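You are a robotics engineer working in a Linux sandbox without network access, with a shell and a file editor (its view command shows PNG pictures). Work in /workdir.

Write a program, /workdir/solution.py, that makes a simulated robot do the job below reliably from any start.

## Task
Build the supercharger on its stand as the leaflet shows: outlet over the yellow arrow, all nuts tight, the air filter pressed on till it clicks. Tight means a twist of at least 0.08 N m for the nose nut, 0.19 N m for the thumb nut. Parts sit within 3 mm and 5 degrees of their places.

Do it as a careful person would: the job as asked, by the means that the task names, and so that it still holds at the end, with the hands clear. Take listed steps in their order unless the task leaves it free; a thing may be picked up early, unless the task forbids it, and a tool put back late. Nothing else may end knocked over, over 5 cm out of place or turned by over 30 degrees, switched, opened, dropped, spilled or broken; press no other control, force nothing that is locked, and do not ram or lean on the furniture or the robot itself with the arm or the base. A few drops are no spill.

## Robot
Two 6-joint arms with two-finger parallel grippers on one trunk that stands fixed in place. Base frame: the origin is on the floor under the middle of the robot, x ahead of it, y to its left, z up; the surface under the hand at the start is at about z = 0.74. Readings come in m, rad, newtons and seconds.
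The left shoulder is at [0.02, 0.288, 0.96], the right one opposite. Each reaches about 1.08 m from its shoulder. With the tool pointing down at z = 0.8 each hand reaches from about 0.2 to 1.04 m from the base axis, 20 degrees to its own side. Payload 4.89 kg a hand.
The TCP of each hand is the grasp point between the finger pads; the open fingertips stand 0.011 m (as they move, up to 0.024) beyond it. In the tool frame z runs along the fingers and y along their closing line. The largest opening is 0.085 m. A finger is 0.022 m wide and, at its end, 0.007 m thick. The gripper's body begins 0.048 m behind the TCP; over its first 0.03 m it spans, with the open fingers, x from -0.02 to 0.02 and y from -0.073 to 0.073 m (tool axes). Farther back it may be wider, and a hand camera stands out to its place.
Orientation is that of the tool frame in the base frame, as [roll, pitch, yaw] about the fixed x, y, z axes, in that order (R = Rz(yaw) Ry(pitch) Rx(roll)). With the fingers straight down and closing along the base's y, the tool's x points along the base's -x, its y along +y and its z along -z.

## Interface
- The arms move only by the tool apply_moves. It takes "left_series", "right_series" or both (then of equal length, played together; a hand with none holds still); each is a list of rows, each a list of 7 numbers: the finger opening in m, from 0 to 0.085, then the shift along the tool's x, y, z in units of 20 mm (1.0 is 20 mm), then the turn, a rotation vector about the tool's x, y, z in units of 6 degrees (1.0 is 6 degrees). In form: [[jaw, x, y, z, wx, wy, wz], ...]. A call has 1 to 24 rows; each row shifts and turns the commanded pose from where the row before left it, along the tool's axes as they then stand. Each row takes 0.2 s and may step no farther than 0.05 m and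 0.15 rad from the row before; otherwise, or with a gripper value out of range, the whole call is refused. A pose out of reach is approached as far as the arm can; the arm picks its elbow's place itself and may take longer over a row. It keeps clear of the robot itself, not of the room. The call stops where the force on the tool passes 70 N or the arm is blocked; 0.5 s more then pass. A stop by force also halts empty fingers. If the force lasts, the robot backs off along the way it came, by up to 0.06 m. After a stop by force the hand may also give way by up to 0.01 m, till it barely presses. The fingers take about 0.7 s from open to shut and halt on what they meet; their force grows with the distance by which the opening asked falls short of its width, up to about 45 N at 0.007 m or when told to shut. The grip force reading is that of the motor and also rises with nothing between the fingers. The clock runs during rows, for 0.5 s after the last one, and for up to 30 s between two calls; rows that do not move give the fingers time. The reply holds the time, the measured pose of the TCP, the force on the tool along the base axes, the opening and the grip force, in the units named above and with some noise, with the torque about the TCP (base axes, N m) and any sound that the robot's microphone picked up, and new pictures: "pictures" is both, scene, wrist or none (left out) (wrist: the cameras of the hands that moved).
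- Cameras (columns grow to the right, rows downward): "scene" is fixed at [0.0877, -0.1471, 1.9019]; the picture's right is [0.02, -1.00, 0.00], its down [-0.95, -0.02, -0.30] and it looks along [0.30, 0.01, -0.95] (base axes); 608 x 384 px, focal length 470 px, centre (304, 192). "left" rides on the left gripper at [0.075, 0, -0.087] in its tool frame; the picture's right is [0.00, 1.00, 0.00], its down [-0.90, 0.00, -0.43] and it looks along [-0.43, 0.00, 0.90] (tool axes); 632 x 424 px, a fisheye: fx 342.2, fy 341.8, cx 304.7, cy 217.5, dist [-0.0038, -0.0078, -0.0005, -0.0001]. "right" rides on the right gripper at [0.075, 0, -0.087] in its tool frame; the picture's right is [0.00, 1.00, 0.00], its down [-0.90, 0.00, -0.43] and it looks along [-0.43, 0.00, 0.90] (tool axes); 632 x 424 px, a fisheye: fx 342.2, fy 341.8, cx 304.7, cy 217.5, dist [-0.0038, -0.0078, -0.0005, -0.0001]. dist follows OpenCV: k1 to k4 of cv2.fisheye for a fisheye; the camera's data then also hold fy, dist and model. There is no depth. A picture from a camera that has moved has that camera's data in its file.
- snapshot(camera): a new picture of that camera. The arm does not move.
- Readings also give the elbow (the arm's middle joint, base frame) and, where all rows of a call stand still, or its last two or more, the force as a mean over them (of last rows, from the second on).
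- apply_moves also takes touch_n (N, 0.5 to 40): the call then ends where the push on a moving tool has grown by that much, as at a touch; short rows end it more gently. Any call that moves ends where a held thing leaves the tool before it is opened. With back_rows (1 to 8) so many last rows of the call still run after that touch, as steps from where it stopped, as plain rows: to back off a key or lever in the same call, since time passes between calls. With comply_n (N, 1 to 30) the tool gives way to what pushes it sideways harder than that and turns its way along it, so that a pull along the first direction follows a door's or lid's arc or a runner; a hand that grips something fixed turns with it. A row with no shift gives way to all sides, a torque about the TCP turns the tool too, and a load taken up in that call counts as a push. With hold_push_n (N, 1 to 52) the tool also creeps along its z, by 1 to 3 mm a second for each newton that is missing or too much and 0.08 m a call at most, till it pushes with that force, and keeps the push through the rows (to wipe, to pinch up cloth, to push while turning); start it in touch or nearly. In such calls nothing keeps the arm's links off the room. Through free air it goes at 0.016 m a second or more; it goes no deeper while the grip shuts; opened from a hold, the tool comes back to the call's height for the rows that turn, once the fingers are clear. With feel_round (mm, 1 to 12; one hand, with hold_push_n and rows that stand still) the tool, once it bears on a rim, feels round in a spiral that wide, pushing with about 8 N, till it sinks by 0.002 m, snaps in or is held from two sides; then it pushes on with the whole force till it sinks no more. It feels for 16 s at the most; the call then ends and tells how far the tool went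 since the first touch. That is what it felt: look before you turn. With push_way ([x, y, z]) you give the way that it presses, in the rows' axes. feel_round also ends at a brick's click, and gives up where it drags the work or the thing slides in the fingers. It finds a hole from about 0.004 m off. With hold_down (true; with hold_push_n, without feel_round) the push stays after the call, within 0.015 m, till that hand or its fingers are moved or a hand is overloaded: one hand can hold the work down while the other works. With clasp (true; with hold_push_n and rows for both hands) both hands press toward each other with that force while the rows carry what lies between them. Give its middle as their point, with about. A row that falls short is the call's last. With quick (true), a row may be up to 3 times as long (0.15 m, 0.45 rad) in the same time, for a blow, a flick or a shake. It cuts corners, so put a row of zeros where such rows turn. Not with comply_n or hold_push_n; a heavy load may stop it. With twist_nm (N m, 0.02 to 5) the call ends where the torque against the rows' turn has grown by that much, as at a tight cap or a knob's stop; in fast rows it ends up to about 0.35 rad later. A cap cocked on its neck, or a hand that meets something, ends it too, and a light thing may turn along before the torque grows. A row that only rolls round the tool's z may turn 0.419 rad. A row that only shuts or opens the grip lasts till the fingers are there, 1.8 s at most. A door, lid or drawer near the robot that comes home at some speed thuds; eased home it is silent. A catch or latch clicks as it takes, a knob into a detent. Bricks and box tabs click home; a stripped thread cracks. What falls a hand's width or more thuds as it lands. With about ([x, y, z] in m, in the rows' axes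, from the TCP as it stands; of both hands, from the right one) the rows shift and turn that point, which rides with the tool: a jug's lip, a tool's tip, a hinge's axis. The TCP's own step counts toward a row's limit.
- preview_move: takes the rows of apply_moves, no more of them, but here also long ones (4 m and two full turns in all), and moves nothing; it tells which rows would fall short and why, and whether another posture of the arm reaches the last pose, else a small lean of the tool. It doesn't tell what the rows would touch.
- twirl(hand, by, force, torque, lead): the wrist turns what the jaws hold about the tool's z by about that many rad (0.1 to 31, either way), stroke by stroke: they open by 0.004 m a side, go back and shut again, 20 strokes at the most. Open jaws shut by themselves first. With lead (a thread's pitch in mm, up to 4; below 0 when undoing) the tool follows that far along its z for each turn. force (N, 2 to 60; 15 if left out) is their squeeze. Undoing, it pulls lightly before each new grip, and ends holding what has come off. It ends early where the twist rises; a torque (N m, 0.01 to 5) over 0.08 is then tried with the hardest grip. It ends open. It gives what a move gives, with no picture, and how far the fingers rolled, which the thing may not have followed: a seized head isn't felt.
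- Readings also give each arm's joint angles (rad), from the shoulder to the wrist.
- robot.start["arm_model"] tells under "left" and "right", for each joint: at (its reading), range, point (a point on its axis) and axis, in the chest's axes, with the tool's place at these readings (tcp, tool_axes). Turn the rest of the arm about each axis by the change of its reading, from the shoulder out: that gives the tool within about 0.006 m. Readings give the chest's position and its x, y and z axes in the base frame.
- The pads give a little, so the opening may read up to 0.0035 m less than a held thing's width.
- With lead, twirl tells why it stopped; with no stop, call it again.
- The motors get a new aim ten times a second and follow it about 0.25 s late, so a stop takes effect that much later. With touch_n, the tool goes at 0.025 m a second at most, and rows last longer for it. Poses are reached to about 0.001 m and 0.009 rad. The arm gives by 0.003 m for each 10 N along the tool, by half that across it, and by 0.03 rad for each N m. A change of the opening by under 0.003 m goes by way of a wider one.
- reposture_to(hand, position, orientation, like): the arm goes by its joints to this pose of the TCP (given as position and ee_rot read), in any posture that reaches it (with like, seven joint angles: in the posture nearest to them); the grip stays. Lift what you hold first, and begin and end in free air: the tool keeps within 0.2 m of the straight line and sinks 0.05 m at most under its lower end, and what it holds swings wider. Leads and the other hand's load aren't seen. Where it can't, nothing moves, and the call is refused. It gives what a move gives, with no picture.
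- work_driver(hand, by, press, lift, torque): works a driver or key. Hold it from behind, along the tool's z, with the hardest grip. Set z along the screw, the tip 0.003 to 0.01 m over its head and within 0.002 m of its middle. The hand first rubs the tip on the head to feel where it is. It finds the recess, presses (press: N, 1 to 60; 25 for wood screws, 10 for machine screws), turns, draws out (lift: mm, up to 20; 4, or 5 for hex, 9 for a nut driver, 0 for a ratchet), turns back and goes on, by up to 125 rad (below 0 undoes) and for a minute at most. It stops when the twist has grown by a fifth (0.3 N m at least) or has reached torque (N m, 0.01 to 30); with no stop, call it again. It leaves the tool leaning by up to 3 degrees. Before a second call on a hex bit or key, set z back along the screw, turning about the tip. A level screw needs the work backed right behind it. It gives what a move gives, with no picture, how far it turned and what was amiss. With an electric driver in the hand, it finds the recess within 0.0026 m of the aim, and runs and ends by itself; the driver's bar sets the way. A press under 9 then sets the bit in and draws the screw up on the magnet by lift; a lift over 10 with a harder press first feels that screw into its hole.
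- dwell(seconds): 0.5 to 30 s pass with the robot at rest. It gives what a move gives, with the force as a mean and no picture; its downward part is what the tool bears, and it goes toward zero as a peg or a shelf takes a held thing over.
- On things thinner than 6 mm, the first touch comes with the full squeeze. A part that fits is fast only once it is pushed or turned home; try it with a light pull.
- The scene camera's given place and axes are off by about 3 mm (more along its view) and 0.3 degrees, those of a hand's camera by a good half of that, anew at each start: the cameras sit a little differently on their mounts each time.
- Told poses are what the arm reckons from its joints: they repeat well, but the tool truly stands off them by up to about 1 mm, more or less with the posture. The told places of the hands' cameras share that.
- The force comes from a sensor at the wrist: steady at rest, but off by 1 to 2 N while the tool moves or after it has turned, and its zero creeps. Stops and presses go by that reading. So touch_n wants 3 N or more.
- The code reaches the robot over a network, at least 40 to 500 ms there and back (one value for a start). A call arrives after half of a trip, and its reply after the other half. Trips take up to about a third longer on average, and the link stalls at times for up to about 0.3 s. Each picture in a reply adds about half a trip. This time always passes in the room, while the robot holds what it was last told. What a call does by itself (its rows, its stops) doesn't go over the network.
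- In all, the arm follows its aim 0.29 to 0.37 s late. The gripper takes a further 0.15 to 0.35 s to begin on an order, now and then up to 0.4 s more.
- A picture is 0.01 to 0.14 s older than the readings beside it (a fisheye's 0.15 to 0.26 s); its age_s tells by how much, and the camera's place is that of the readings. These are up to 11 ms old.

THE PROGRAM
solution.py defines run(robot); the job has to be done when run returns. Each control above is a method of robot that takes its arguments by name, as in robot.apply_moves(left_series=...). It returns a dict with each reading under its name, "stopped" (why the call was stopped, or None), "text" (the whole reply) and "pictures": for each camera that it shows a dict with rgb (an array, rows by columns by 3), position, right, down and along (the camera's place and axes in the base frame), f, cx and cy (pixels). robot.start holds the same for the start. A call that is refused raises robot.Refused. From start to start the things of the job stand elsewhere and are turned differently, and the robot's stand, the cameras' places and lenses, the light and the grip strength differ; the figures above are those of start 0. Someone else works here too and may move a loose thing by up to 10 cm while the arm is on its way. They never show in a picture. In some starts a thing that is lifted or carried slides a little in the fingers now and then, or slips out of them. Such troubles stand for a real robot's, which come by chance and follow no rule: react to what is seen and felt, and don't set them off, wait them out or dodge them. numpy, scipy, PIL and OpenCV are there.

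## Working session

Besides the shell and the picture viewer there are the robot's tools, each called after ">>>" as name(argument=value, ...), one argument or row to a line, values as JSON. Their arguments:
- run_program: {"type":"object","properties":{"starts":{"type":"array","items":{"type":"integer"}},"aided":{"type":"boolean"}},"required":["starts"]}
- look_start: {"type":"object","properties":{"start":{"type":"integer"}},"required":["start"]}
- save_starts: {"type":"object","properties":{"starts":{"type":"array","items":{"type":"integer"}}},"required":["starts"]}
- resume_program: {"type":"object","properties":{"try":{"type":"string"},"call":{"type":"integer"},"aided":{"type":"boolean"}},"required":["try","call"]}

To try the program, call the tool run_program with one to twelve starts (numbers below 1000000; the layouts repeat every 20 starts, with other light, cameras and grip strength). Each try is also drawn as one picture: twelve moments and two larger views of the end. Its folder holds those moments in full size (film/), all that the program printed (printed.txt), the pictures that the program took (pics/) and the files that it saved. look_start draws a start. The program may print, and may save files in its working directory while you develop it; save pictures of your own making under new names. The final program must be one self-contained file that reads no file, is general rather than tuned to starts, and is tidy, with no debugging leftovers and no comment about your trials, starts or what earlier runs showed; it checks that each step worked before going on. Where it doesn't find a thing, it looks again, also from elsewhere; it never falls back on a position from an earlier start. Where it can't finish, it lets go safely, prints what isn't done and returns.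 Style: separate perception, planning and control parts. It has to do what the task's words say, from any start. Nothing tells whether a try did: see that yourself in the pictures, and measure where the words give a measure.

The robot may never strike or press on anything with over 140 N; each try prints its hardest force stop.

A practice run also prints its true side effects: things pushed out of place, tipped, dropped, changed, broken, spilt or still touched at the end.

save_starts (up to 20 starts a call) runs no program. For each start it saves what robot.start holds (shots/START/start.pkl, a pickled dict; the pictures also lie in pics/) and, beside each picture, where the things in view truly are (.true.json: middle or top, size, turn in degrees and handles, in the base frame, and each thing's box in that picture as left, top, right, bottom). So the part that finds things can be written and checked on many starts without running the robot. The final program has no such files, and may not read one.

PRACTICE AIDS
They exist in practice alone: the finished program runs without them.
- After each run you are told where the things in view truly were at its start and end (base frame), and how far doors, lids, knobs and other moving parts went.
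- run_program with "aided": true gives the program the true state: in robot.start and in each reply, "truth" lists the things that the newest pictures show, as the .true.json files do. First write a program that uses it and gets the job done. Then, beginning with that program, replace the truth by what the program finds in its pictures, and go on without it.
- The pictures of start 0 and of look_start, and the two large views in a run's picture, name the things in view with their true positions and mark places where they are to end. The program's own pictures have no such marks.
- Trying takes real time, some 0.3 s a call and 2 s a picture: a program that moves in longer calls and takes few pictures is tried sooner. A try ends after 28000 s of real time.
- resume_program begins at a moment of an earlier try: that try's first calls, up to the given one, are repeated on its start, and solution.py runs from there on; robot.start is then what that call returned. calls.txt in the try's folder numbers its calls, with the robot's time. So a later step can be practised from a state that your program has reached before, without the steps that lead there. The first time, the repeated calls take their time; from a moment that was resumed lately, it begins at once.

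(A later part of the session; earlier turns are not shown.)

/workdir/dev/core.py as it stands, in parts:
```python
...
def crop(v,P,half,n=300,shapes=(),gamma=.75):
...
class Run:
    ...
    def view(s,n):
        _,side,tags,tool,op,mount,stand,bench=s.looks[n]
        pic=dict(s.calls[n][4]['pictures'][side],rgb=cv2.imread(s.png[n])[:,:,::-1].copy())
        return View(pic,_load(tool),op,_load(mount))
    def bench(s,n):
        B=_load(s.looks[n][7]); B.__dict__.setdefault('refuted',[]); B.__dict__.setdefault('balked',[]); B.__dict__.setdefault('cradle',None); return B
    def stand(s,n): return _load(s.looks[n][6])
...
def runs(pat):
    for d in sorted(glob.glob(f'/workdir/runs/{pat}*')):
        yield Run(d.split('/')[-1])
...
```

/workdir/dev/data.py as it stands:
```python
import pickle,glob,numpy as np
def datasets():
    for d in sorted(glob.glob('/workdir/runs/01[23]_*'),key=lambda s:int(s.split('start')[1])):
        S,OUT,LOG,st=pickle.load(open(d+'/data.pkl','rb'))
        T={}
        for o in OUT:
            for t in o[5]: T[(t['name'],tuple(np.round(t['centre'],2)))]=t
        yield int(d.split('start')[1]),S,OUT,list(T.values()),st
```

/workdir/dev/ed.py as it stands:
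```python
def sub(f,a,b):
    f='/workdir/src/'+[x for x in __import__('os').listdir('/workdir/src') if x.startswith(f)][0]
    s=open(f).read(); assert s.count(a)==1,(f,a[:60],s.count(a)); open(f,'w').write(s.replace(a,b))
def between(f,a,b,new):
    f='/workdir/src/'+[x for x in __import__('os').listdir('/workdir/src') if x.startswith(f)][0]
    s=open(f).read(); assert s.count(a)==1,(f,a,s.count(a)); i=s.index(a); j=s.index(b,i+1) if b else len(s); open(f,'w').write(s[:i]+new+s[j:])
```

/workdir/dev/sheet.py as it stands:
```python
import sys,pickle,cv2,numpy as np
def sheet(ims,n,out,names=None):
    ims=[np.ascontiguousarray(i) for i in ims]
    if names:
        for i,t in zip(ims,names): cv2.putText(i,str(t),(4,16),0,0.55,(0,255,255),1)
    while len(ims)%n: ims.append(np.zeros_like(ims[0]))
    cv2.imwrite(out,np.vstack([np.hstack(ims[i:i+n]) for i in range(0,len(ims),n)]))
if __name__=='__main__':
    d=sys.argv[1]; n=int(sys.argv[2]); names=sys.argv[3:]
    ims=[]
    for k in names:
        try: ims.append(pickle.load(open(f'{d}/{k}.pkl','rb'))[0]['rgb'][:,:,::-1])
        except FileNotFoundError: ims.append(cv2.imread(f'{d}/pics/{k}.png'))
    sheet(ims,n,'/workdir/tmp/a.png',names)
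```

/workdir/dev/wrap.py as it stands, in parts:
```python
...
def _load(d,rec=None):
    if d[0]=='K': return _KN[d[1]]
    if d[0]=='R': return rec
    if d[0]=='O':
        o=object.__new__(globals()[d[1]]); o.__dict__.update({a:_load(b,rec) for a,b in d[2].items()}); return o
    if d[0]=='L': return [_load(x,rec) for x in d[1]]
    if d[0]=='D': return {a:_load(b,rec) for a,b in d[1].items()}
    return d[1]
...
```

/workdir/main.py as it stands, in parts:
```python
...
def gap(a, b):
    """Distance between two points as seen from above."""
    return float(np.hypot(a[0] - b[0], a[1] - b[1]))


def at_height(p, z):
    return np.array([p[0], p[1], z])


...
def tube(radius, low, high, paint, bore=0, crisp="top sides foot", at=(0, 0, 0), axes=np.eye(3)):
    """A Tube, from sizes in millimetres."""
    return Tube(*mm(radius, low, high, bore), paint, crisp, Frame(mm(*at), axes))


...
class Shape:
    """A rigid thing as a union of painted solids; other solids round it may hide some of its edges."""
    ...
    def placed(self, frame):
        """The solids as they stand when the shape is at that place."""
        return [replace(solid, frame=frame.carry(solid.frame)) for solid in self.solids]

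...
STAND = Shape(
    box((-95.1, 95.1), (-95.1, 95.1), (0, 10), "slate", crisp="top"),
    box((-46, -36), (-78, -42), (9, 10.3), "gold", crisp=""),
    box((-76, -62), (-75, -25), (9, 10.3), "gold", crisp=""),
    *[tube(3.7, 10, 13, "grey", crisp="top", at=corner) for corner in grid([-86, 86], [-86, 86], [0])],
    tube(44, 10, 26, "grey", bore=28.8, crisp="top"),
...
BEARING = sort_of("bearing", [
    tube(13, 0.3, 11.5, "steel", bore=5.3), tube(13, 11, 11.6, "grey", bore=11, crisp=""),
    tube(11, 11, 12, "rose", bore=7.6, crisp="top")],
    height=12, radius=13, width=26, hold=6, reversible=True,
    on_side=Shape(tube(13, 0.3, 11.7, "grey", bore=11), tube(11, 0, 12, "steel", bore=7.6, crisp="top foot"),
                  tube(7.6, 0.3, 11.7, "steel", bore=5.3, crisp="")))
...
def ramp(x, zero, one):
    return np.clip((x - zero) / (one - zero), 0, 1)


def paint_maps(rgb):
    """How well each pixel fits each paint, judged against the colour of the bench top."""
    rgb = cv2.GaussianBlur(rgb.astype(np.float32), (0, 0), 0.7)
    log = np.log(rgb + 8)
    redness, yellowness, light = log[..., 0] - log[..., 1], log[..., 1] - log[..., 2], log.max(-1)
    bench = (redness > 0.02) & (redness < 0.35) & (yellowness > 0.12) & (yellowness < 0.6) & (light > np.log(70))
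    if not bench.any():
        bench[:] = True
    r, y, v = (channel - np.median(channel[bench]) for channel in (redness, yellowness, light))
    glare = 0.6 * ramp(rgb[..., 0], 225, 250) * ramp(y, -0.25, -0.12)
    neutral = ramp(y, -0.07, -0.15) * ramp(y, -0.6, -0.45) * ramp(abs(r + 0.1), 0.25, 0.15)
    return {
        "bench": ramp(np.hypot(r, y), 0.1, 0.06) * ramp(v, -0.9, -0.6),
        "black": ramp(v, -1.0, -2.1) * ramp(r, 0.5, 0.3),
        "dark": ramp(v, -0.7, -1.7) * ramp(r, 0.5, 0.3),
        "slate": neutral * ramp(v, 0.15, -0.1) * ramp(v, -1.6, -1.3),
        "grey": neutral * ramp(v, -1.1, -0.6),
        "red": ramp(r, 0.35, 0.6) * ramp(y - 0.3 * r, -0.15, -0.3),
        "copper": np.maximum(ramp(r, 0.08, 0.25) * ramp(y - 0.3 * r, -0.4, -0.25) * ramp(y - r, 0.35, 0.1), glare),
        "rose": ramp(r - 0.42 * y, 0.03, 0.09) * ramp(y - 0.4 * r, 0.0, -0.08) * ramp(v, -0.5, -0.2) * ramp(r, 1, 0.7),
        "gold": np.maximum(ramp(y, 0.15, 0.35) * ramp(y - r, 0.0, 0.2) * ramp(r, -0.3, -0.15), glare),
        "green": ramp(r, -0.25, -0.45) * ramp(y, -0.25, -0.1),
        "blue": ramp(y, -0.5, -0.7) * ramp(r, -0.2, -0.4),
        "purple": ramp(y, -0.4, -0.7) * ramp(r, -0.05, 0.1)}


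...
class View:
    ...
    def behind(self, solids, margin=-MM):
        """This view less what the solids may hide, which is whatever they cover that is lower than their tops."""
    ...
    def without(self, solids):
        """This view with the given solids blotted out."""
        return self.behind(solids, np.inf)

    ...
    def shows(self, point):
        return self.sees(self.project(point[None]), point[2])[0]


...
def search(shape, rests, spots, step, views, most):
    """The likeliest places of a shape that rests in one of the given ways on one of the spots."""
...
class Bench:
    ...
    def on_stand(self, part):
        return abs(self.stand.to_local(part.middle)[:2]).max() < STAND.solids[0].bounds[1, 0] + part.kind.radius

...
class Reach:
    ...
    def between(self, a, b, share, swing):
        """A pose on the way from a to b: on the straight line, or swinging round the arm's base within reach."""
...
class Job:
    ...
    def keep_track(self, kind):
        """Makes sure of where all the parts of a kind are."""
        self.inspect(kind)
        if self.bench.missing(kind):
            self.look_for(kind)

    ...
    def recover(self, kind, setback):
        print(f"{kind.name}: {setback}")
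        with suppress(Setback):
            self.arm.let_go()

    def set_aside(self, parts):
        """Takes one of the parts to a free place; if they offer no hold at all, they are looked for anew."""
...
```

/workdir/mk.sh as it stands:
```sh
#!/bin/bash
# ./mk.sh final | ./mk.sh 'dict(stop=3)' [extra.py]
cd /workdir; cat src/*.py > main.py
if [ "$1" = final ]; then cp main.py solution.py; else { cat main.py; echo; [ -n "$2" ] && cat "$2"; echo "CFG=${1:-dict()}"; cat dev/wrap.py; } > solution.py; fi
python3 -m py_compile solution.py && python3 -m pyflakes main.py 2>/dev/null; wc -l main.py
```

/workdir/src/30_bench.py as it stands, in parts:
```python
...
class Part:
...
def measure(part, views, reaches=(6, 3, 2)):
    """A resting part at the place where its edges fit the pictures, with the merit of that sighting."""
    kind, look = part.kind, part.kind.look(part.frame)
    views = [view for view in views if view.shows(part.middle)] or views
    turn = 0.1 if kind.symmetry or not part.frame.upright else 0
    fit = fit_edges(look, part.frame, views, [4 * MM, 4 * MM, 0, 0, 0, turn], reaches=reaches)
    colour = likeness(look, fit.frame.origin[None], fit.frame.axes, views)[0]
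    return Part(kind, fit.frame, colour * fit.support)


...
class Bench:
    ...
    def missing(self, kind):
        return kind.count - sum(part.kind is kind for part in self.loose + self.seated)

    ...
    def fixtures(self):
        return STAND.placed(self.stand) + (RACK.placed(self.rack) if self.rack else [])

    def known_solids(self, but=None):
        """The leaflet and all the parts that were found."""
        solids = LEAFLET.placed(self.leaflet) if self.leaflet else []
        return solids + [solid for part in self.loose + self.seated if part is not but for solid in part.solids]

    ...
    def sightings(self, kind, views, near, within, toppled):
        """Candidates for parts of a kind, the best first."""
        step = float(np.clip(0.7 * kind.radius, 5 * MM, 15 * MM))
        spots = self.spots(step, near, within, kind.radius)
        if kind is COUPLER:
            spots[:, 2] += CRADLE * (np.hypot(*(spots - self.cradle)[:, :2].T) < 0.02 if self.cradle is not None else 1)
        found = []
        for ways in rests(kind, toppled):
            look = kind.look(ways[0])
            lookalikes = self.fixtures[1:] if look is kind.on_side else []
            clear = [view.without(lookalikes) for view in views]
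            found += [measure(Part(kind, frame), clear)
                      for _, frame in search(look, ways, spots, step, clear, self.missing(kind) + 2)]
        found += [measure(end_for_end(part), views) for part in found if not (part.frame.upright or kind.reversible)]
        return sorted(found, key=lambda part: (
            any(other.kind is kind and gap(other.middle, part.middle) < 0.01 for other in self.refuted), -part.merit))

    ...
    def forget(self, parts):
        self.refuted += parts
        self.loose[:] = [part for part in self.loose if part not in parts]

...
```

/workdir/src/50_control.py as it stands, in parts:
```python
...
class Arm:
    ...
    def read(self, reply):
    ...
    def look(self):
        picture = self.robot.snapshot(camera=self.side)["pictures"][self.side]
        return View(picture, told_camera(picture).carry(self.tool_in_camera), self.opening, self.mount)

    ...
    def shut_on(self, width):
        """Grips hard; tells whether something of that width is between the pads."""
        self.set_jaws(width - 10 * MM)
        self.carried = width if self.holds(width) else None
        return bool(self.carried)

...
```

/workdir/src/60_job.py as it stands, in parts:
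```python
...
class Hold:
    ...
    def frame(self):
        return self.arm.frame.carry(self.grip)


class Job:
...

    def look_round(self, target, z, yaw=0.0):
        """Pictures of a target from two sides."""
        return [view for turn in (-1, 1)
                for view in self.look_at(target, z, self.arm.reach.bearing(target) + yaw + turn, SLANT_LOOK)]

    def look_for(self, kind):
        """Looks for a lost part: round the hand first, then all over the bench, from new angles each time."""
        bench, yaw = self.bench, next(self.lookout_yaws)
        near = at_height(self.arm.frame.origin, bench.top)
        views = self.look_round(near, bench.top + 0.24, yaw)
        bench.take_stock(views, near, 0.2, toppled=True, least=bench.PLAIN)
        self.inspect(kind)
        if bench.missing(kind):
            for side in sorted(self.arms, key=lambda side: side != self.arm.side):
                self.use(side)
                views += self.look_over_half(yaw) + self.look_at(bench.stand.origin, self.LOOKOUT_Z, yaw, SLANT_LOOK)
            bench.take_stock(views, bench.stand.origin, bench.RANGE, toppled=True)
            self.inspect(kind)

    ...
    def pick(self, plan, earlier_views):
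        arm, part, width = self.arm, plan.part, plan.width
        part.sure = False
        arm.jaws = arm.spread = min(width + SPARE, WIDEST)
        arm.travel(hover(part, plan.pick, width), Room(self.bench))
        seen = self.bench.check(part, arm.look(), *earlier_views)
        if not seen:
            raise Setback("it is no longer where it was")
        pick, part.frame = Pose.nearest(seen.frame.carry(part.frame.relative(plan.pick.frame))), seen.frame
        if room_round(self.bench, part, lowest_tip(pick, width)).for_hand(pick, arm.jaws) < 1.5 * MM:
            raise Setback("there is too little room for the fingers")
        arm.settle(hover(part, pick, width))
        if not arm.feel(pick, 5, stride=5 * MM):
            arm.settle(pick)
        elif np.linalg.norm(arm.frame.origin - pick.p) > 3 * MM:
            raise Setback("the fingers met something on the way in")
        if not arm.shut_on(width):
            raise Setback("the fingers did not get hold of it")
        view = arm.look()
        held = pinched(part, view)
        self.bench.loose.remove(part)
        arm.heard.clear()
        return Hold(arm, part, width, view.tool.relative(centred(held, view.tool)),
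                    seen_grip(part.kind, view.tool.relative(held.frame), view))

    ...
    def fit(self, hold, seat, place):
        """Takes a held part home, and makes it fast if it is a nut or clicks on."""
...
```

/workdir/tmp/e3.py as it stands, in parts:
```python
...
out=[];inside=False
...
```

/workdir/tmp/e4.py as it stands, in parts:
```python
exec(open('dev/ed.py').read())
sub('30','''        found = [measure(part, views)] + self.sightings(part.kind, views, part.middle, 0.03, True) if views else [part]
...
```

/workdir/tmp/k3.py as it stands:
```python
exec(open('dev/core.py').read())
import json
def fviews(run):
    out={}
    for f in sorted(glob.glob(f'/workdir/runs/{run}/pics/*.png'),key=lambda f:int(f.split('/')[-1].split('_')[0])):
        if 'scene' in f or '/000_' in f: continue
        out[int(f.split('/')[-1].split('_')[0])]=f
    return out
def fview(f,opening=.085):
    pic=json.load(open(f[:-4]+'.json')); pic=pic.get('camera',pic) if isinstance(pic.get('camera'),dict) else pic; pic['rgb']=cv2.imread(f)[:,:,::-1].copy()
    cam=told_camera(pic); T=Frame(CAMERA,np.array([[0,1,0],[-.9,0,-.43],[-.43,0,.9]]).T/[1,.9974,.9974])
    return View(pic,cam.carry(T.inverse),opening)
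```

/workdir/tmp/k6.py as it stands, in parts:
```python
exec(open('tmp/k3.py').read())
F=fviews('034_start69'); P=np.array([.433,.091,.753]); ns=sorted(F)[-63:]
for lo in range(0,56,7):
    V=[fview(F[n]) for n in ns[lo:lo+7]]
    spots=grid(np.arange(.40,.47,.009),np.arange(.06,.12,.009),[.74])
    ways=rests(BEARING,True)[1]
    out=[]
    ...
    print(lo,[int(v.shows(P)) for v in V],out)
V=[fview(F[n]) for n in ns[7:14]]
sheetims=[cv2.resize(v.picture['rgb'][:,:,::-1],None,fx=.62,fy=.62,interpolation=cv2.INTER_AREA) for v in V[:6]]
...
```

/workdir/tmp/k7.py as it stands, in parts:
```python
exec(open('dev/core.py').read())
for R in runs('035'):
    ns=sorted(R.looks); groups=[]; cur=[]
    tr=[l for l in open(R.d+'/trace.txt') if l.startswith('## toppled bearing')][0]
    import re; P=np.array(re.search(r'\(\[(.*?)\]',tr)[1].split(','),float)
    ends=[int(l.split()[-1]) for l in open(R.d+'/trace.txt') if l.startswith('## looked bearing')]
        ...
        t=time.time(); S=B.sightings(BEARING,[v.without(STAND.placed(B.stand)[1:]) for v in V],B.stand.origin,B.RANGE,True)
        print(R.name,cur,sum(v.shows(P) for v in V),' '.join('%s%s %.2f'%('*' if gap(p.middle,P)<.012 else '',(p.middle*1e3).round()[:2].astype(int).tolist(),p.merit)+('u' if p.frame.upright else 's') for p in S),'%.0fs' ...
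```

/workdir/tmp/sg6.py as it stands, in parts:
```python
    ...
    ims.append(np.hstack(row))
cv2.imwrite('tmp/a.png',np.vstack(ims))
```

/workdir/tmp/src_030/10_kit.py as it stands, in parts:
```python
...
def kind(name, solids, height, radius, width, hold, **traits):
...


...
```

```bash
cd /workdir && cat > tmp/k8.py <<'E'
exec(open('dev/core.py').read())
import re
ims=[]
for R in runs('035'):
    ns=sorted(R.looks)
    tr=[l for l in open(R.d+'/trace.txt') if l.startswith('## toppled bearing')][0]
    P=np.array(re.search(r'\(\[(.*?)\]',tr)[1].split(','),float)
    tags={n:R.tags(n) for n in ns}
    # near-stage pairs and whole sets of each look_for
    idx=[i for i,n in enumerate(ns) if tags[n][:4]==['look','look_at','look_round','look_for']]
    for i in idx[::2]:
        cur=[ns[i],ns[i+1]]; j=i+2
        while j<len(ns) and 'inspect' in tags[ns[j]]: j+=1
        while j<len(ns) and 'look_for' in tags[ns[j]] and 'look_round' not in tags[ns[j]]: cur.append(ns[j]); j+=1
        B=R.bench(cur[0]); B.loose=[p for p in B.loose if p.kind is not BEARING]
        if B.missing(BEARING)==0: continue
        near=at_height(R.view(cur[0]).tool.origin+R.view(cur[1]).tool.origin,2*B.top)/2
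        for some,c,w in ((cur[:2],near,.22),(cur,B.stand.origin,B.RANGE))[:1+(len(cur)>2)]:
            V0=[R.view(n) for n in some]
            V=[v.without(B.known_solids()).behind(B.fixtures) for v in V0]
            S=B.sightings(BEARING,[v.without(STAND.placed(B.stand)[1:]) for v in V],c,w,True)
            print(R.name,some,sum(v.shows(P) for v in V),' '.join('%s%s %.2f'%('*' if gap(p.middle,P)<.012 else '',(p.middle*1e3).round()[:2].astype(int).tolist(),p.merit)+('u' if p.frame.upright else 's') for p in S if p.merit>.1))
            for p in S:
                if p.merit>.16:
                    v=min((v for v,b in zip(V0,V) if b.shows(p.middle)),key=lambda v:np.linalg.norm(v.eye-p.middle),default=V0[0])
                    im=crop(v,p.middle,.04,160,[(BEARING.look(p.frame),p.frame)]); cv2.putText(im,'%s%.2f'%('*' if gap(p.middle,P)<.012 else '',p.merit),(3,14),0,.5,(0,0,255),2); ims.append(im)
ims+=[ims[0]*0]*(-len(ims)%7)
cv2.imwrite('tmp/a.png',np.vstack([np.hstack(ims[i:i+7]) for i in range(0,len(ims),7)]))
E
rm -f tmp/a.png; python3 tmp/k8.py
```

```text
035_start83 [110, 112] 1 [398, -132] 0.42u [455, -106] 0.37s [370, -276] 0.23s [456, -172] 0.15s
035_start83 [274, 276] 0 [447, -131] 0.25s [486, -8] 0.16s [532, -7] 0.12s
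035_start83 [391, 393] 2 [453, -100] 0.54s [452, -172] 0.50s [452, -164] 0.26s
035_start83 [391, 393, 396, 398, 400, 405, 407, 409] 6 [774, -299] 0.13s
035_start83 [414, 416] 0 [452, -142] 0.45s [452, -26] 0.15s [452, -53] 0.13s
035_start83 [414, 416, 419, 421, 423, 428, 430, 432] 5 *[571, -335] 0.28s [889, 124] 0.12s
035_start83 [473, 475] 1 [534, -8] 0.15s [473, -6] 0.10s
035_start83 [473, 475, 478, 480, 482, 487, 489, 491] 6 *[570, -333] 0.32s [889, 126] 0.15s [280, -513] 0.11s
035_start89 [239, 241] 1 [448, -124] 0.12s
035_start89 [251, 253] 2 *[489, 220] 0.54s [530, 38] 0.18s [749, 73] 0.14s
035_start89 [251, 253, 256, 258, 260, 265, 267, 269] 6 *[489, 220] 0.47s [449, -105] 0.24s
035_start95 [316, 318] 1 *[566, 155] 0.64s [338, -149] 0.26s [497, -114] 0.20s
035_start95 [347, 349] 2 *[566, 156] 0.46s [501, -102] 0.44s [501, -13] 0.21s
035_start99 [284, 286] 2 [761, -33] 0.31s [587, 1] 0.26s [779, -80] 0.12s
```

View /workdir/tmp/a.png

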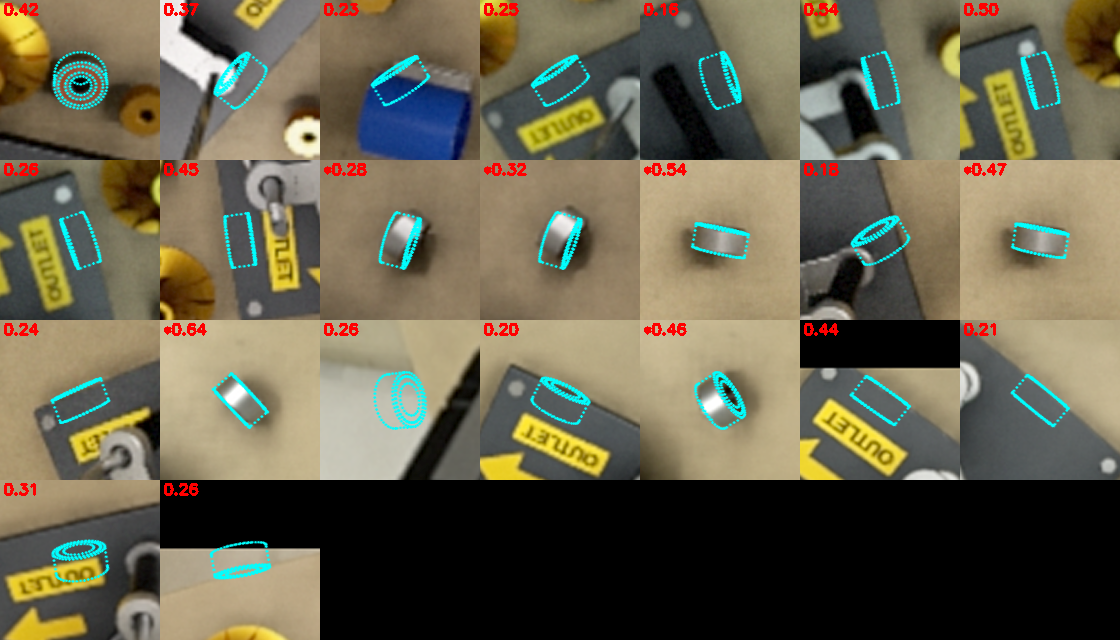

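```bash
cd /workdir && python3 - <<'E'
exec(open('dev/ed.py').read())
sub('20','''        "grey": neutral * ramp(v, -1.1, -0.6),
''','''        "grey": neutral * ramp(v, -1.1, -0.6),
        "silver": neutral * ramp(v, -0.45, -0.15),
''')
sub('10','''on_side=Shape(tube(13, 0.3, 11.7, "grey", bore=11)''','''on_side=Shape(tube(13, 0.3, 11.7, "silver", bore=11)''')
E
rm -f tmp/a.png; python3 tmp/k8.py; sed -i 's/^V=\[fview(F\[n\]) for n in ns\[7:14\]\]/raise SystemExit/' tmp/k6.py; python3 tmp/k6.py
cat > tmp/k9.py <<'E'
exec(open('dev/core.py').read())
import re
for R in runs('035'):
    tr=[l for l in open(R.d+'/trace.txt') if l.startswith('## toppled bearing')][0]
    P=np.array(re.search(r'\(\[(.*?)\]',tr)[1].split(','),float); n0=int(tr.split()[-1])
    ns=[n for n in sorted(R.looks) if n>n0]; out=[]
    for n in ns:
        t=[t for t in R.calls[n][4].get('truth',[]) if t['name']=='sealed bearing']
        if not t or t[0]['tilt']<80 or t[0]['tilt']>100 or t[0]['centre'][2]>.76: continue
        P=np.array(t[0]['centre']); v=R.view(n)
        if not v.shows(P): continue
        B=R.bench(n); B.loose=[p for p in B.loose if p.kind is not BEARING]
        v=v.without(B.known_solids()).behind(B.fixtures)
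        if not v.shows(P): continue
        S=[p for p in B.sightings(BEARING,[v],P,.012,True) if gap(p.middle,P)<.008]
        out.append('%d:%.2f@%.0f'%(n,max([p.merit for p in S if not p.frame.upright],default=0),np.linalg.norm(v.eye-P)*100))
    print(R.name,*out)
E
python3 tmp/k9.py
```

```text
035_start83 [110, 112] 1 [398, -132] 0.42u [366, -250] 0.27s [402, -135] 0.21s
035_start83 [274, 276] 0 
035_start83 [391, 393] 2 
035_start83 [391, 393, 396, 398, 400, 405, 407, 409] 6 
035_start83 [414, 416] 0 [366, -256] 0.28s
035_start83 [414, 416, 419, 421, 423, 428, 430, 432] 5 [758, 130] 0.12s [889, 124] 0.12s [822, 129] 0.11s
035_start83 [473, 475] 1 [760, 125] 0.22s [756, 126] 0.22s
035_start83 [473, 475, 478, 480, 482, 487, 489, 491] 6 *[568, -335] 0.23s [890, 126] 0.15s
035_start89 [239, 241] 1 [287, -148] 0.20s
035_start89 [251, 253] 2 *[489, 220] 0.35s
035_start89 [251, 253, 256, 258, 260, 265, 267, 269] 6 *[489, 220] 0.24s
035_start95 [316, 318] 1 [337, -149] 0.23s *[561, 151] 0.18s
035_start95 [347, 349] 2 *[565, 156] 0.16s
035_start99 [284, 286] 2 [587, 1] 0.26s [587, 1] 0.26s
0 [0, 1, 0, 0, 0, 1, 0] ['[432.  94.] sc 0.39 m 0.25', '[398. 111.] sc 0.21 m 0.05']
7 [1, 1, 1, 1, 1, 0, 0] ['[434.  91.] sc 0.45 m 0.30']
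14 [1, 1, 1, 1, 1, 1, 0] ['[431.  98.] sc 0.39 m 0.15']
21 [1, 1, 1, 1, 0, 1, 0] ['[434.  92.] sc 0.53 m 0.38']
28 [1, 0, 0, 0, 1, 0, 0] ['[420. 125.] sc 0.34 m 0.02', '[458.  70.] sc 0.17 m 0.01']
35 [1, 1, 1, 1, 1, 1, 0] ['[427.  89.] sc 0.43 m 0.17']
42 [1, 1, 1, 1, 1, 1, 0] ['[434.  93.] sc 0.47 m 0.28']
49 [1, 0, 0, 0, 1, 0, 1] ['[431.  94.] sc 0.37 m 0.24', '[406. 109.] sc 0.12 m 0.02']
035_start83 184:0.00@38 193:0.00@37 223:0.48@37 230:0.47@30 251:0.47@46 263:0.00@41 282:0.00@42 340:0.48@40 344:0.04@37 356:0.00@31 364:0.00@25 391:0.00@50 393:0.00@33 400:0.23@44 405:0.32@42 407:0.00@46 409:0.08@44 419:0.18@40 421:0.00@45 423:0.25@60 430:0.00@72 432:0.00@60 456:0.00@50 475:0.00@54 480:0.00@72 482:0.00@60 487:0.36@40 489:0.11@45 491:0.14@59 494:0.23@24 496:0.14@24 500:0.22@27 504:0.11@17 511:0.00@13
035_start89 75:0.00@14 80:0.14@16 114:0.00@40 138:0.45@33 150:0.57@35 178:0.13@44 186:0.21@38 202:0.29@49 209:0.00@43 215:0.10@29 219:0.00@18 224:0.00@16 241:0.59@49 246:0.34@33 251:0.22@40 253:0.35@34 256:0.35@43 258:0.00@42 260:0.15@42 269:0.14@42 272:0.00@24 274:0.19@24 280:0.16@27 284:0.00@17 291:0.00@13
035_start95 133:0.11@35 148:0.00@14 152:0.11@17 160:0.62@27 164:0.00@22 169:0.40@30 178:0.38@29 202:0.27@38 210:0.33@31 214:0.20@40 229:0.00@35 237:0.00@27 245:0.00@33 265:0.19@31 279:0.00@39 293:0.38@30 316:0.00@32 321:0.20@22 323:0.17@28 342:0.20@26 344:0.07@23 347:0.19@34 349:0.00@37 352:0.31@24 354:0.11@24 358:0.00@27 362:0.14@18 366:0.36@13
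035_start99 89:0.00@39 93:0.00@35 127:0.22@37 134:0.00@36 144:0.11@27 168:0.00@41 172:0.16@24 176:0.00@22 180:0.00@36 187:0.19@28 208:0.13@46 215:0.15@40 233:0.16@47 245:0.13@30 249:0.08@20 254:0.32@31 256:0.00@23 260:0.10@29 264:0.00@17 269:0.00@15 284:0.19@42 286:0.17@44 289:0.00@22 291:0.21@32 295:0.00@29 299:0.00@20 307:0.00@22 309:0.00@33 313:0.00@30 317:0.00@20 325:0.17@22 327:0.00@29 331:0.00@29 335:0.00@18 346:0.00@22 366:0.00@25 370:0.26@34 384:0.10@23 386:0.00@29
```

```bash
cd /workdir && python3 - <<'E'
exec(open('dev/ed.py').read())
sub('20','''        "silver": neutral * ramp(v, -0.45, -0.15),
''','')
sub('10','''on_side=Shape(tube(13, 0.3, 11.7, "silver", bore=11)''','''on_side=Shape(tube(13, 0.3, 11.7, "grey", bore=11)''')
sub('30','''    return Part(kind, fit.frame, colour * fit.support)
''','''    telling = 0.55 if look is kind.on_side else 1.0      # many things are plain grey
    return Part(kind, fit.frame, telling * colour * fit.support)
''')
sub('30','''            lookalikes = self.fixtures[1:] if look is kind.on_side else []
            clear = [view.without(lookalikes) for view in views]
''','''            clear = [view.without(self.fixtures) for view in views] if look is kind.on_side else views
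''')
sub('60','''        if not arm.shut_on(width):
''','''        if not arm.shut_on(width):
            self.bench.forget([part])
''')
E
sed -i 's/p.merit>.1))/p.merit>.08))/; s/if p.merit>.16:/if p.merit>.1:/' tmp/k8.py; python3 tmp/k8.py; python3 tmp/k9.py
cat > tmp/k10.py <<'E'
exec(open('dev/core.py').read())
out=[]
for pat in ('028','032'):
  for R in runs(pat):
    for n in sorted(R.looks):
        t=[t for t in R.calls[n][4].get('truth',[]) if t['name']=='sealed bearing']
        if not t or t[0]['tilt']>5 or t[0]['centre'][2]>.75: continue
        P=np.array(t[0]['centre']); 
        if np.linalg.norm(_load(R.looks[n][3]).origin-P)>.23 or n<40 or 'transfer' in R.tags(n)[:3] and 'pick' in R.tags(n) and R.looks[n][4]<.03: continue
        v=R.view(n); B=R.bench(n); B.loose=[p for p in B.loose if p.kind is not BEARING]
        v=v.without(B.known_solids()).behind(B.fixtures)
        if not v.shows(P): continue
        S=[p for p in B.sightings(BEARING,[v],P,.012,True) if gap(p.middle,P)<.012]
        out.append([max([p.merit for p in S if p.frame.upright==u],default=0) for u in (True,False)])
out=np.array(out); print(len(out),np.percentile(out,[5,25,50,75,95],axis=0).T, 'side wins',out[(out[:,1]>out[:,0])&(out[:,1]>.1)])
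E
python3 tmp/k10.py
```

```text
035_start83 [110, 112] 1 [398, -132] 0.42u [399, -133] 0.13s [370, -276] 0.13s
035_start83 [274, 276] 0 
035_start83 [391, 393] 2 *[568, -331] 0.21s
035_start83 [391, 393, 396, 398, 400, 405, 407, 409] 6 *[568, -331] 0.22s
035_start83 [414, 416] 0 [366, -256] 0.16s [265, -64] 0.11s
035_start83 [414, 416, 419, 421, 423, 428, 430, 432] 5 *[571, -335] 0.15s
035_start83 [473, 475] 1 [739, 121] 0.17s [756, 126] 0.13s
035_start83 [473, 475, 478, 480, 482, 487, 489, 491] 6 *[570, -333] 0.17s [889, 126] 0.08s
035_start89 [239, 241] 1 [287, -148] 0.24s
035_start89 [251, 253] 2 *[489, 220] 0.30s
035_start89 [251, 253, 256, 258, 260, 265, 267, 269] 6 *[489, 220] 0.26s
035_start95 [316, 318] 1 *[566, 155] 0.35s [338, -149] 0.14s
035_start95 [347, 349] 2 *[566, 156] 0.25s
035_start99 [284, 286] 2 [587, 1] 0.14s [587, 1] 0.14s [587, 1] 0.14s
035_start83 184:0.00@38 193:0.00@37 223:0.38@37 230:0.30@30 251:0.00@46 263:0.14@41 282:0.00@42 340:0.00@40 344:0.00@37 356:0.00@31 364:0.00@25 391:0.32@50 393:0.31@33 400:0.00@44 405:0.26@42 407:0.26@46 409:0.30@44 419:0.31@40 421:0.28@45 423:0.00@60 430:0.00@72 432:0.00@60 456:0.00@50 475:0.00@54 480:0.00@72 482:0.32@60 487:0.29@40 489:0.29@45 491:0.00@59 494:0.24@24 496:0.00@24 500:0.35@27 504:0.23@17 511:0.00@13
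035_start89 75:0.00@14 80:0.00@16 114:0.16@40 138:0.33@33 150:0.28@35 178:0.36@44 186:0.12@38 202:0.19@49 209:0.00@43 215:0.14@29 219:0.11@18 224:0.06@16 241:0.36@49 246:0.22@33 251:0.15@40 253:0.35@34 256:0.00@43 258:0.27@42 260:0.29@42 269:0.26@42 272:0.09@24 274:0.23@24 280:0.29@27 284:0.00@17 291:0.00@13
035_start95 133:0.14@35 148:0.13@14 152:0.00@17 160:0.41@27 164:0.00@22 169:0.32@30 178:0.28@29 202:0.20@38 210:0.17@31 214:0.34@40 229:0.23@35 237:0.23@27 245:0.18@33 265:0.19@31 279:0.00@39 293:0.37@30 316:0.36@32 321:0.28@22 323:0.12@28 342:0.16@26 344:0.23@23 347:0.08@34 349:0.09@37 352:0.33@24 354:0.23@24 358:0.15@27 362:0.10@18 366:0.25@13
035_start99 89:0.21@39 93:0.00@35 127:0.27@37 134:0.00@36 144:0.32@27 168:0.14@41 172:0.17@24 176:0.16@22 180:0.31@36 187:0.29@28 208:0.27@46 215:0.15@40 233:0.09@47 245:0.28@30 249:0.16@20 254:0.00@31 256:0.08@23 260:0.26@29 264:0.22@17 269:0.00@15 284:0.21@42 286:0.11@44 289:0.00@22 291:0.14@32 295:0.20@29 299:0.11@20 307:0.28@22 309:0.26@33 313:0.30@30 317:0.16@20 325:0.32@22 327:0.12@29 331:0.30@29 335:0.00@18 346:0.00@22 366:0.13@25 370:0.21@34 384:0.29@23 386:0.09@29
90 [[0.26 0.32 0.43 0.59 0.84]
 [0.   0.04 0.06 0.09 0.16]] side wins []
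```

```bash
cd /workdir && python3 - <<'E'
exec(open('dev/ed.py').read())
between('60','''        bench = self.bench
        for _ in range(self.TRIES):
            kind = next(''','''    def try_step''','''        bench = self.bench
        for kind in dict.fromkeys(part.kind for part in bench.loose if bench.on_stand(part)):
            for _ in range(self.TRIES):
                try:
                    self.keep_track(kind)
                    parts = [part for part in bench.loose if part.kind is kind and bench.on_stand(part)]
                    if not parts:
                        break
                    self.set_aside(parts)
                except Setback as setback:
                    self.recover(kind, setback)

''')
E
./mk.sh 'dict(before=topple,kinds=["bearing","seal ring"],stop=10)' dev/topple.py; awk 'length>120' main.py; diff -r tmp/src_034 src | grep -c '^[<>]'
```

```text
2124 main.py
75
```

>>> run_program(
  starts=[99,83,95,86],
  aided=true,
)

```text
start 99: the program ran to its end; ended at 626 s after 434 calls; force stops 0; side effects: none; picture: runs/036_start99/film.png
truly, at the start (base frame, m): rotor middle [0.925, 0.165, 0.822], turned -90.0 degrees; stator middle [0.81, 0.186, 0.765], turned -97.0 degrees; cooling jacket middle [0.702, 0.184, 0.769], turned -84.0 degrees; long spacer middle [0.886, 0.106, 0.767], turned 61.0 degrees; long spacer middle [0.86, -0.069, 0.777], turned 21.0 degrees; long spacer middle [1.116, 0.284, 0.767], turned -143.0 degrees; long spacer middle [0.987, 0.251, 0.767], turned 156.0 degrees; back plate middle [0.743, 0.368, 0.749], turned 83.0 degrees; sealed bearing middle [0.612, 0.276, 0.746], turned 127.0 degrees; seal ring middle [0.637, 0.077, 0.748], turned -153.0 degrees; shaft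 collar middle [0.88, 0.122, 0.745], turned 33.0 degrees; compressor wheel middle [0.648, -0.011, 0.753], turned -87.0 degrees; volute middle [0.819, -0.347, 0.775], turned 85.0 degrees; outlet coupler middle [0.69, -0.16, 0.763], turned 90.0 degrees; nose nut middle [0.636, -0.328, 0.75], turned 113.0 degrees; thumb nut middle [0.615, -0.122, 0.748], turned 134.0 degrees
truly, at the end (base frame, m): rotor middle [0.84, 0.0, 0.814], turned -90.0 degrees; stator middle [0.81, 0.186, 0.765], turned -97.0 degrees; cooling jacket middle [0.702, 0.184, 0.769], turned -84.0 degrees; long spacer middle [0.84, 0.071, 0.793], turned 32.0 degrees; long spacer middle [0.769, 0.0, 0.793], turned 38.0 degrees; long spacer middle [0.84, -0.071, 0.793], turned -135.0 degrees; back plate middle [0.84, 0.0, 0.83], turned 0.0 degrees; sealed bearing middle [0.84, 0.0, 0.833], turned -22.0 degrees; seal ring middle [0.84, 0.0, 0.837], turned -69.0 degrees; shaft collar middle [0.88, 0.122, 0.745], turned 33.0 degrees; compressor wheel middle [0.648, -0.011, 0.753], turned -87.0 degrees; volute middle [0.819, -0.347, 0.775], turned 85.0 degrees; outlet coupler middle [0.69, -0.16, 0.763], turned 90.0 degrees; nose nut middle [0.636, -0.328, 0.75], turned 113.0 degrees; thumb nut middle [0.615, -0.122, 0.748], turned 134.0 degrees; thumb nut middle [0.691, -0.365, 0.748], turned -152.0 degrees
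289 bearing: it is not to be seen

start 83: the program ran to its end; ended at 632 s after 474 calls; force stops 0; side effects: none; picture: runs/036_start83/film.png
truly, at the start (base frame, m): rotor middle [0.625, 0.065, 0.822], turned -90.0 degrees; stator middle [0.693, 0.221, 0.765], turned 107.0 degrees; cooling jacket middle [0.665, -0.147, 0.769], turned -5.0 degrees; long spacer middle [0.676, -0.005, 0.767], turned 110.0 degrees; long spacer middle [0.773, 0.228, 0.767], turned -98.0 degrees; long spacer middle [0.571, -0.06, 0.777], turned 27.0 degrees; long spacer middle [0.492, -0.117, 0.777], turned 177.0 degrees; back plate middle [0.473, 0.204, 0.749], turned -37.0 degrees; sealed bearing middle [0.321, -0.004, 0.746], turned -168.0 degrees; seal ring middle [0.414, 0.04, 0.748], turned -103.0 degrees; shaft collar middle [0.327, 0.281, 0.745], turned 31.0 degrees; compressor wheel middle [0.403, -0.177, 0.753], turned -11.0 degrees; volute middle [0.573, -0.461, 0.775], turned -26.0 degrees; outlet coupler middle [0.39, -0.26, 0.763], turned 90.0 degrees; nose nut middle [0.509, -0.231, 0.75], turned -158.0 degrees; thumb nut middle [0.39, -0.347, 0.748], turned 25.0 degrees
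truly, at the end (base frame, m): rotor middle [0.54, -0.1, 0.814], turned -93.0 degrees; stator middle [0.693, 0.221, 0.765], turned 107.0 degrees; cooling jacket middle [0.665, -0.147, 0.769], turned -5.0 degrees; long spacer middle [0.54, -0.171, 0.793], turned 100.0 degrees; long spacer middle [0.54, -0.029, 0.793], turned -136.0 degrees; long spacer middle [0.611, -0.1, 0.793], turned 47.0 degrees; long spacer middle [0.469, -0.1, 0.793], turned -108.0 degrees; back plate middle [0.54, -0.101, 0.83], turned -90.0 degrees; sealed bearing middle [0.54, -0.101, 0.833], turned 63.0 degrees; seal ring middle [0.54, -0.101, 0.837], turned 129.0 degrees; shaft collar middle [0.327, 0.281, 0.745], turned 31.0 degrees; compressor wheel middle [0.403, -0.177, 0.753], turned -11.0 degrees; volute middle [0.573, -0.461, 0.775], turned -26.0 degrees; outlet coupler middle [0.39, -0.26, 0.763], turned 90.0 degrees; nose nut middle [0.509, -0.231, 0.75], turned -158.0 degrees; thumb nut middle [0.39, -0.347, 0.748], turned 25.0 degrees
328 bearing: it is not to be seen

start 95: the program ran to its end; ended at 670 s after 417 calls; force stops 0; side effects: none; picture: runs/036_start95/film.png
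truly, at the start (base frame, m): rotor middle [0.675, 0.115, 0.822], turned -90.0 degrees; stator middle [0.736, 0.287, 0.765], turned -127.0 degrees; cooling jacket middle [0.5, 0.098, 0.769], turned -79.0 degrees; long spacer middle [0.611, 0.074, 0.746], turned 7.0 degrees; long spacer middle [0.708, -0.043, 0.767], turned -57.0 degrees; long spacer middle [0.558, 0.002, 0.777], turned 92.0 degrees; long spacer middle [0.611, -0.128, 0.777], turned -59.0 degrees; back plate middle [0.54, 0.262, 0.749], turned -48.0 degrees; sealed bearing middle [0.385, 0.214, 0.746], turned 84.0 degrees; seal ring middle [0.367, 0.034, 0.748], turned 109.0 degrees; shaft collar middle [0.437, 0.022, 0.745], turned 102.0 degrees; compressor wheel middle [0.402, -0.066, 0.753], turned 79.0 degrees; volute middle [0.661, -0.392, 0.775], turned -150.0 degrees; outlet coupler middle [0.44, -0.21, 0.763], turned 90.0 degrees; nose nut middle [0.418, -0.375, 0.75], turned 161.0 degrees; thumb nut middle [0.467, -0.291, 0.748], turned 90.0 degrees
truly, at the end (base frame, m): rotor middle [0.59, -0.05, 0.814], turned -93.0 degrees; stator middle [0.736, 0.287, 0.765], turned -127.0 degrees; cooling jacket middle [0.5, 0.098, 0.769], turned -79.0 degrees; long spacer middle [0.59, -0.121, 0.793], turned -56.0 degrees; long spacer middle [0.519, -0.05, 0.793], turned -79.0 degrees; long spacer middle [0.661, -0.05, 0.793], turned 41.0 degrees; long spacer middle [0.59, 0.021, 0.793], turned -11.0 degrees; back plate middle [0.59, -0.05, 0.83], turned -90.0 degrees; sealed bearing middle [0.59, -0.049, 0.833], turned 75.0 degrees; seal ring middle [0.59, -0.049, 0.837], turned -34.0 degrees; shaft collar middle [0.437, 0.022, 0.745], turned 102.0 degrees; compressor wheel middle [0.402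, -0.066, 0.753], turned 79.0 degrees; volute middle [0.611, -0.36, 0.775], turned -150.0 degrees; outlet coupler middle [0.44, -0.21, 0.763], turned 90.0 degrees; nose nut middle [0.418, -0.375, 0.75], turned 161.0 degrees; thumb nut middle [0.467, -0.291, 0.748], turned 90.0 degrees

start 86: the program ran to its end; ended at 573 s after 484 calls; force stops 0; side effects: none; picture: runs/036_start86/film.png
truly, at the start (base frame, m): rotor middle [0.525, 0.115, 0.822], turned -90.0 degrees; stator middle [0.426, 0.117, 0.765], turned 68.0 degrees; cooling jacket middle [0.319, 0.223, 0.769], turned 175.0 degrees; long spacer middle [0.671, 0.35, 0.767], turned 129.0 degrees; long spacer middle [0.367, 0.155, 0.767], turned -140.0 degrees; long spacer middle [0.309, -0.025, 0.767], turned 89.0 degrees; long spacer middle [0.317, -0.055, 0.746], turned -116.0 degrees; back plate middle [0.365, 0.41, 0.749], turned 86.0 degrees; sealed bearing middle [0.314, 0.017, 0.746], turned 111.0 degrees; seal ring middle [0.232, 0.049, 0.748], turned -135.0 degrees; shaft collar middle [0.3, 0.113, 0.745], turned 66.0 degrees; compressor wheel middle [0.272, -0.099, 0.753], turned -57.0 degrees; volute middle [0.538, -0.432, 0.775], turned -163.0 degrees; outlet coupler middle [0.29, -0.21, 0.763], turned 90.0 degrees; nose nut middle [0.572, -0.089, 0.75], turned 84.0 degrees; thumb nut middle [0.363, -0.294, 0.748], turned 84.0 degrees
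truly, at the end (base frame, m): rotor middle [0.44, -0.05, 0.814], turned -87.0 degrees; stator middle [0.426, 0.117, 0.765], turned 68.0 degrees; cooling jacket middle [0.319, 0.223, 0.769], turned 175.0 degrees; long spacer middle [0.511, -0.05, 0.793], turned 95.0 degrees; long spacer middle [0.44, 0.021, 0.793], turned -148.0 degrees; long spacer middle [0.369, -0.05, 0.793], turned 88.0 degrees; long spacer middle [0.44, -0.121, 0.793], turned 122.0 degrees; back plate middle [0.44, -0.05, 0.83], turned 0.0 degrees; sealed bearing middle [0.44, -0.05, 0.833], turned 34.0 degrees; seal ring middle [0.44, -0.05, 0.837], turned -71.0 degrees; shaft collar middle [0.3, 0.113, 0.745], turned 66.0 degrees; compressor wheel middle [0.272, -0.099, 0.753], turned -57.0 degrees; volute middle [0.538, -0.432, 0.775], turned -163.0 degrees; outlet coupler middle [0.29, -0.21, 0.763], turned 90.0 degrees; nose nut middle [0.572, -0.089, 0.75], turned 84.0 degrees; thumb nut middle [0.363, -0.294, 0.748], turned 84.0 degrees
```

```bash
cd /workdir; for s in 99 83 95 86; do echo "--- $s"; grep -h '^##\|PRINT' runs/036_start$s/trace.txt | cut -c1-150; done; diff -r tmp/src_034 src | grep '^>' ; sed -n 1,30p src/00_head.py
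```

```text
--- 99
## toppled bearing [830.5 289.5 753. ] ([0.829, 0.291, 0.753], 90) call 89
## toppled seal ring [690.5  89.5 769. ] ([0.69, 0.094, 0.769], 90) call 112
## looked bearing missing 1 [] call 289
   PRINT bearing: it is not to be seen
## looked bearing missing 0 ['[830.4 291.1 753. ] z0 m0.26'] call 317
--- 83
## toppled bearing [ 469.5 -350.3  753. ] ([0.462, -0.34, 0.753], 90) call 120
## toppled seal ring [389.5  49.7 769. ] ([0.388, 0.053, 0.769], 90) call 146
## looked bearing missing 1 [] call 328
   PRINT bearing: it is not to be seen
## looked bearing missing 0 ['[ 461.5 -340.   753. ] z0 m0.29'] call 358
--- 95
## toppled bearing [560.  159.8 753. ] ([0.56, 0.162, 0.753], 90) call 120
## toppled seal ring [560.  159.8 769. ] ([0.561, 0.097, 0.769], 90) call 145
## looked bearing missing 0 ['[601.  173.1 746. ] z1 m0.45'] call 330
--- 86
## toppled bearing [ 369.9 -219.5  753. ] ([0.367, -0.22, 0.753], 90) call 77
## toppled seal ring [ 349.9 -379.5  769. ] ([0.351, -0.382, 0.769], 90) call 170
## looked bearing missing 0 ['[ 367.4 -219.6  753. ] z0 m0.31'] call 364
>     on_side: Shape = None  # what it looks like on its side, if its colours are then in the shade
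> 
>     def look(self, frame):
>         return self.shape if frame.upright or not self.on_side else self.on_side
>     height=12, radius=13, width=26, hold=6, reversible=True,
>     on_side=Shape(tube(13, 0.3, 11.7, "grey", bore=11), tube(11, 0, 12, "steel", bore=7.6, crisp="top foot"),
>                   tube(7.6, 0.3, 11.7, "steel", bore=5.3, crisp="")))
>     kind, look = part.kind, part.kind.look(part.frame)
>     fit = fit_edges(look, part.frame, views, [4 * MM, 4 * MM, 0, 0, 0, turn], reaches=reaches)
>     colour = likeness(look, fit.frame.origin[None], fit.frame.axes, views)[0]
>     telling = 0.55 if look is kind.on_side else 1.0      # many things are plain grey
>     return Part(kind, fit.frame, telling * colour * fit.support)
>     fit = fit_edges(part.kind.look(part.frame), centred(part, view.tool), [view], spread, axes=rot_z(view.tool.yaw))
> def has_slid(kind, before, after, view):
>     """Whether two grips differ plainly; a shift along the line of sight may be no more than a change of gloss."""
>     points = kind.shape.shell(5 * MM)[0]
>     then, now = (view.project(view.tool.carry(grip).to_world(points)) for grip in (before, after))
>     return before.distance_to(after) > 1.5 * MM and np.linalg.norm(now - then, axis=1).mean() > 2.5
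> 
> 
>         found = []
>         for ways in rests(kind, toppled):
>             look = kind.look(ways[0])
>             clear = [view.without(self.fixtures) for view in views] if look is kind.on_side else views
>             found += [measure(Part(kind, frame), clear)
>                       for _, frame in search(look, ways, spots, step, clear, self.missing(kind) + 2)]
>         look, around = part.kind.look(part.frame), grid(*[np.arange(-12, 13, 2)] * 2, [0]) * MM
>                                   for _, frame in search(look, [part.frame], around, 2 * MM, [view], 2)]
>                  for share in np.linspace(0, 1, 3 + int(gap(a.p, b.p) / 0.02 + turn / 0.2))]
>             if "passed its limit" in self.stopped:
>                 raise Setback(f"the {self.side} hand struck something")
>         openings = {round(opening / MM) for opening in (self.opening, (self.opening + self.jaws) / 2, self.jaws)}
>         body = [hand_points(opening) for opening in openings] + ([] if load is None else [load])
>         z = room.height_across(self.reach, self.pose, goal, np.vstack(body))
>             self.bench.forget([part])
>         kind, view = hold.part.kind, hold.arm.look()
>         now = seen_grip(kind, hold.seen.frame, view, hold.seen.support)
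>         if now.support > 0.45 and has_slid(kind, hold.seen.frame, now.frame, view):
>         if arm.feel(arm.pose.shifted(0.03 * UP), 30, 5 * MM):
>             raise Setback("it does not come free")
>         for kind in dict.fromkeys(part.kind for part in bench.loose if bench.on_stand(part)):
>             for _ in range(self.TRIES):
>                 try:
>                     self.keep_track(kind)
>                     parts = [part for part in bench.loose if part.kind is kind and bench.on_stand(part)]
>                     if not parts:
>                         break
>                 except Setback as setback:
>                     self.recover(kind, setback)
"""Builds the supercharger on its stand, in the order of the leaflet.

Sections: geometry, the kit, perception, planning, control, the job.
Lengths are in metres and angles in radians unless a name says otherwise.
"""
import heapq
import itertools
from contextlib import suppress
from copy import copy
from dataclasses import dataclass, field, replace
from functools import cached_property, lru_cache

import cv2
import numpy as np
from scipy.optimize import least_squares
from scipy.spatial import Delaunay, cKDTree
from scipy.spatial.transform import Rotation

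# ======================================================================
# Geometry
# ======================================================================

MM = 0.001
DEG = np.pi / 180
UP = np.array([0.0, 0.0, 1.0])
LEVERS = np.repeat([1, 0.05], 3)        # a turn counts as the shift that it makes 5 cm out
FINGERS_DOWN = np.diag([-1.0, 1.0, -1.0])


def rot_z(angle):
```

```bash
cd /workdir && python3 - <<'E'
exec(open('dev/ed.py').read())
sub('10','''    def look(self, frame):
''','''    def look(self, frame):
        """The shape to look for when it rests like that."""
''')
E
./mk.sh final; awk 'length>120' solution.py; cp solution.py tmp/solution_037.py; rm -rf tmp/src_037; cp -r src tmp/src_037; grep -n "open(\|pickle\|truth" solution.py
```

```text
2125 main.py
```

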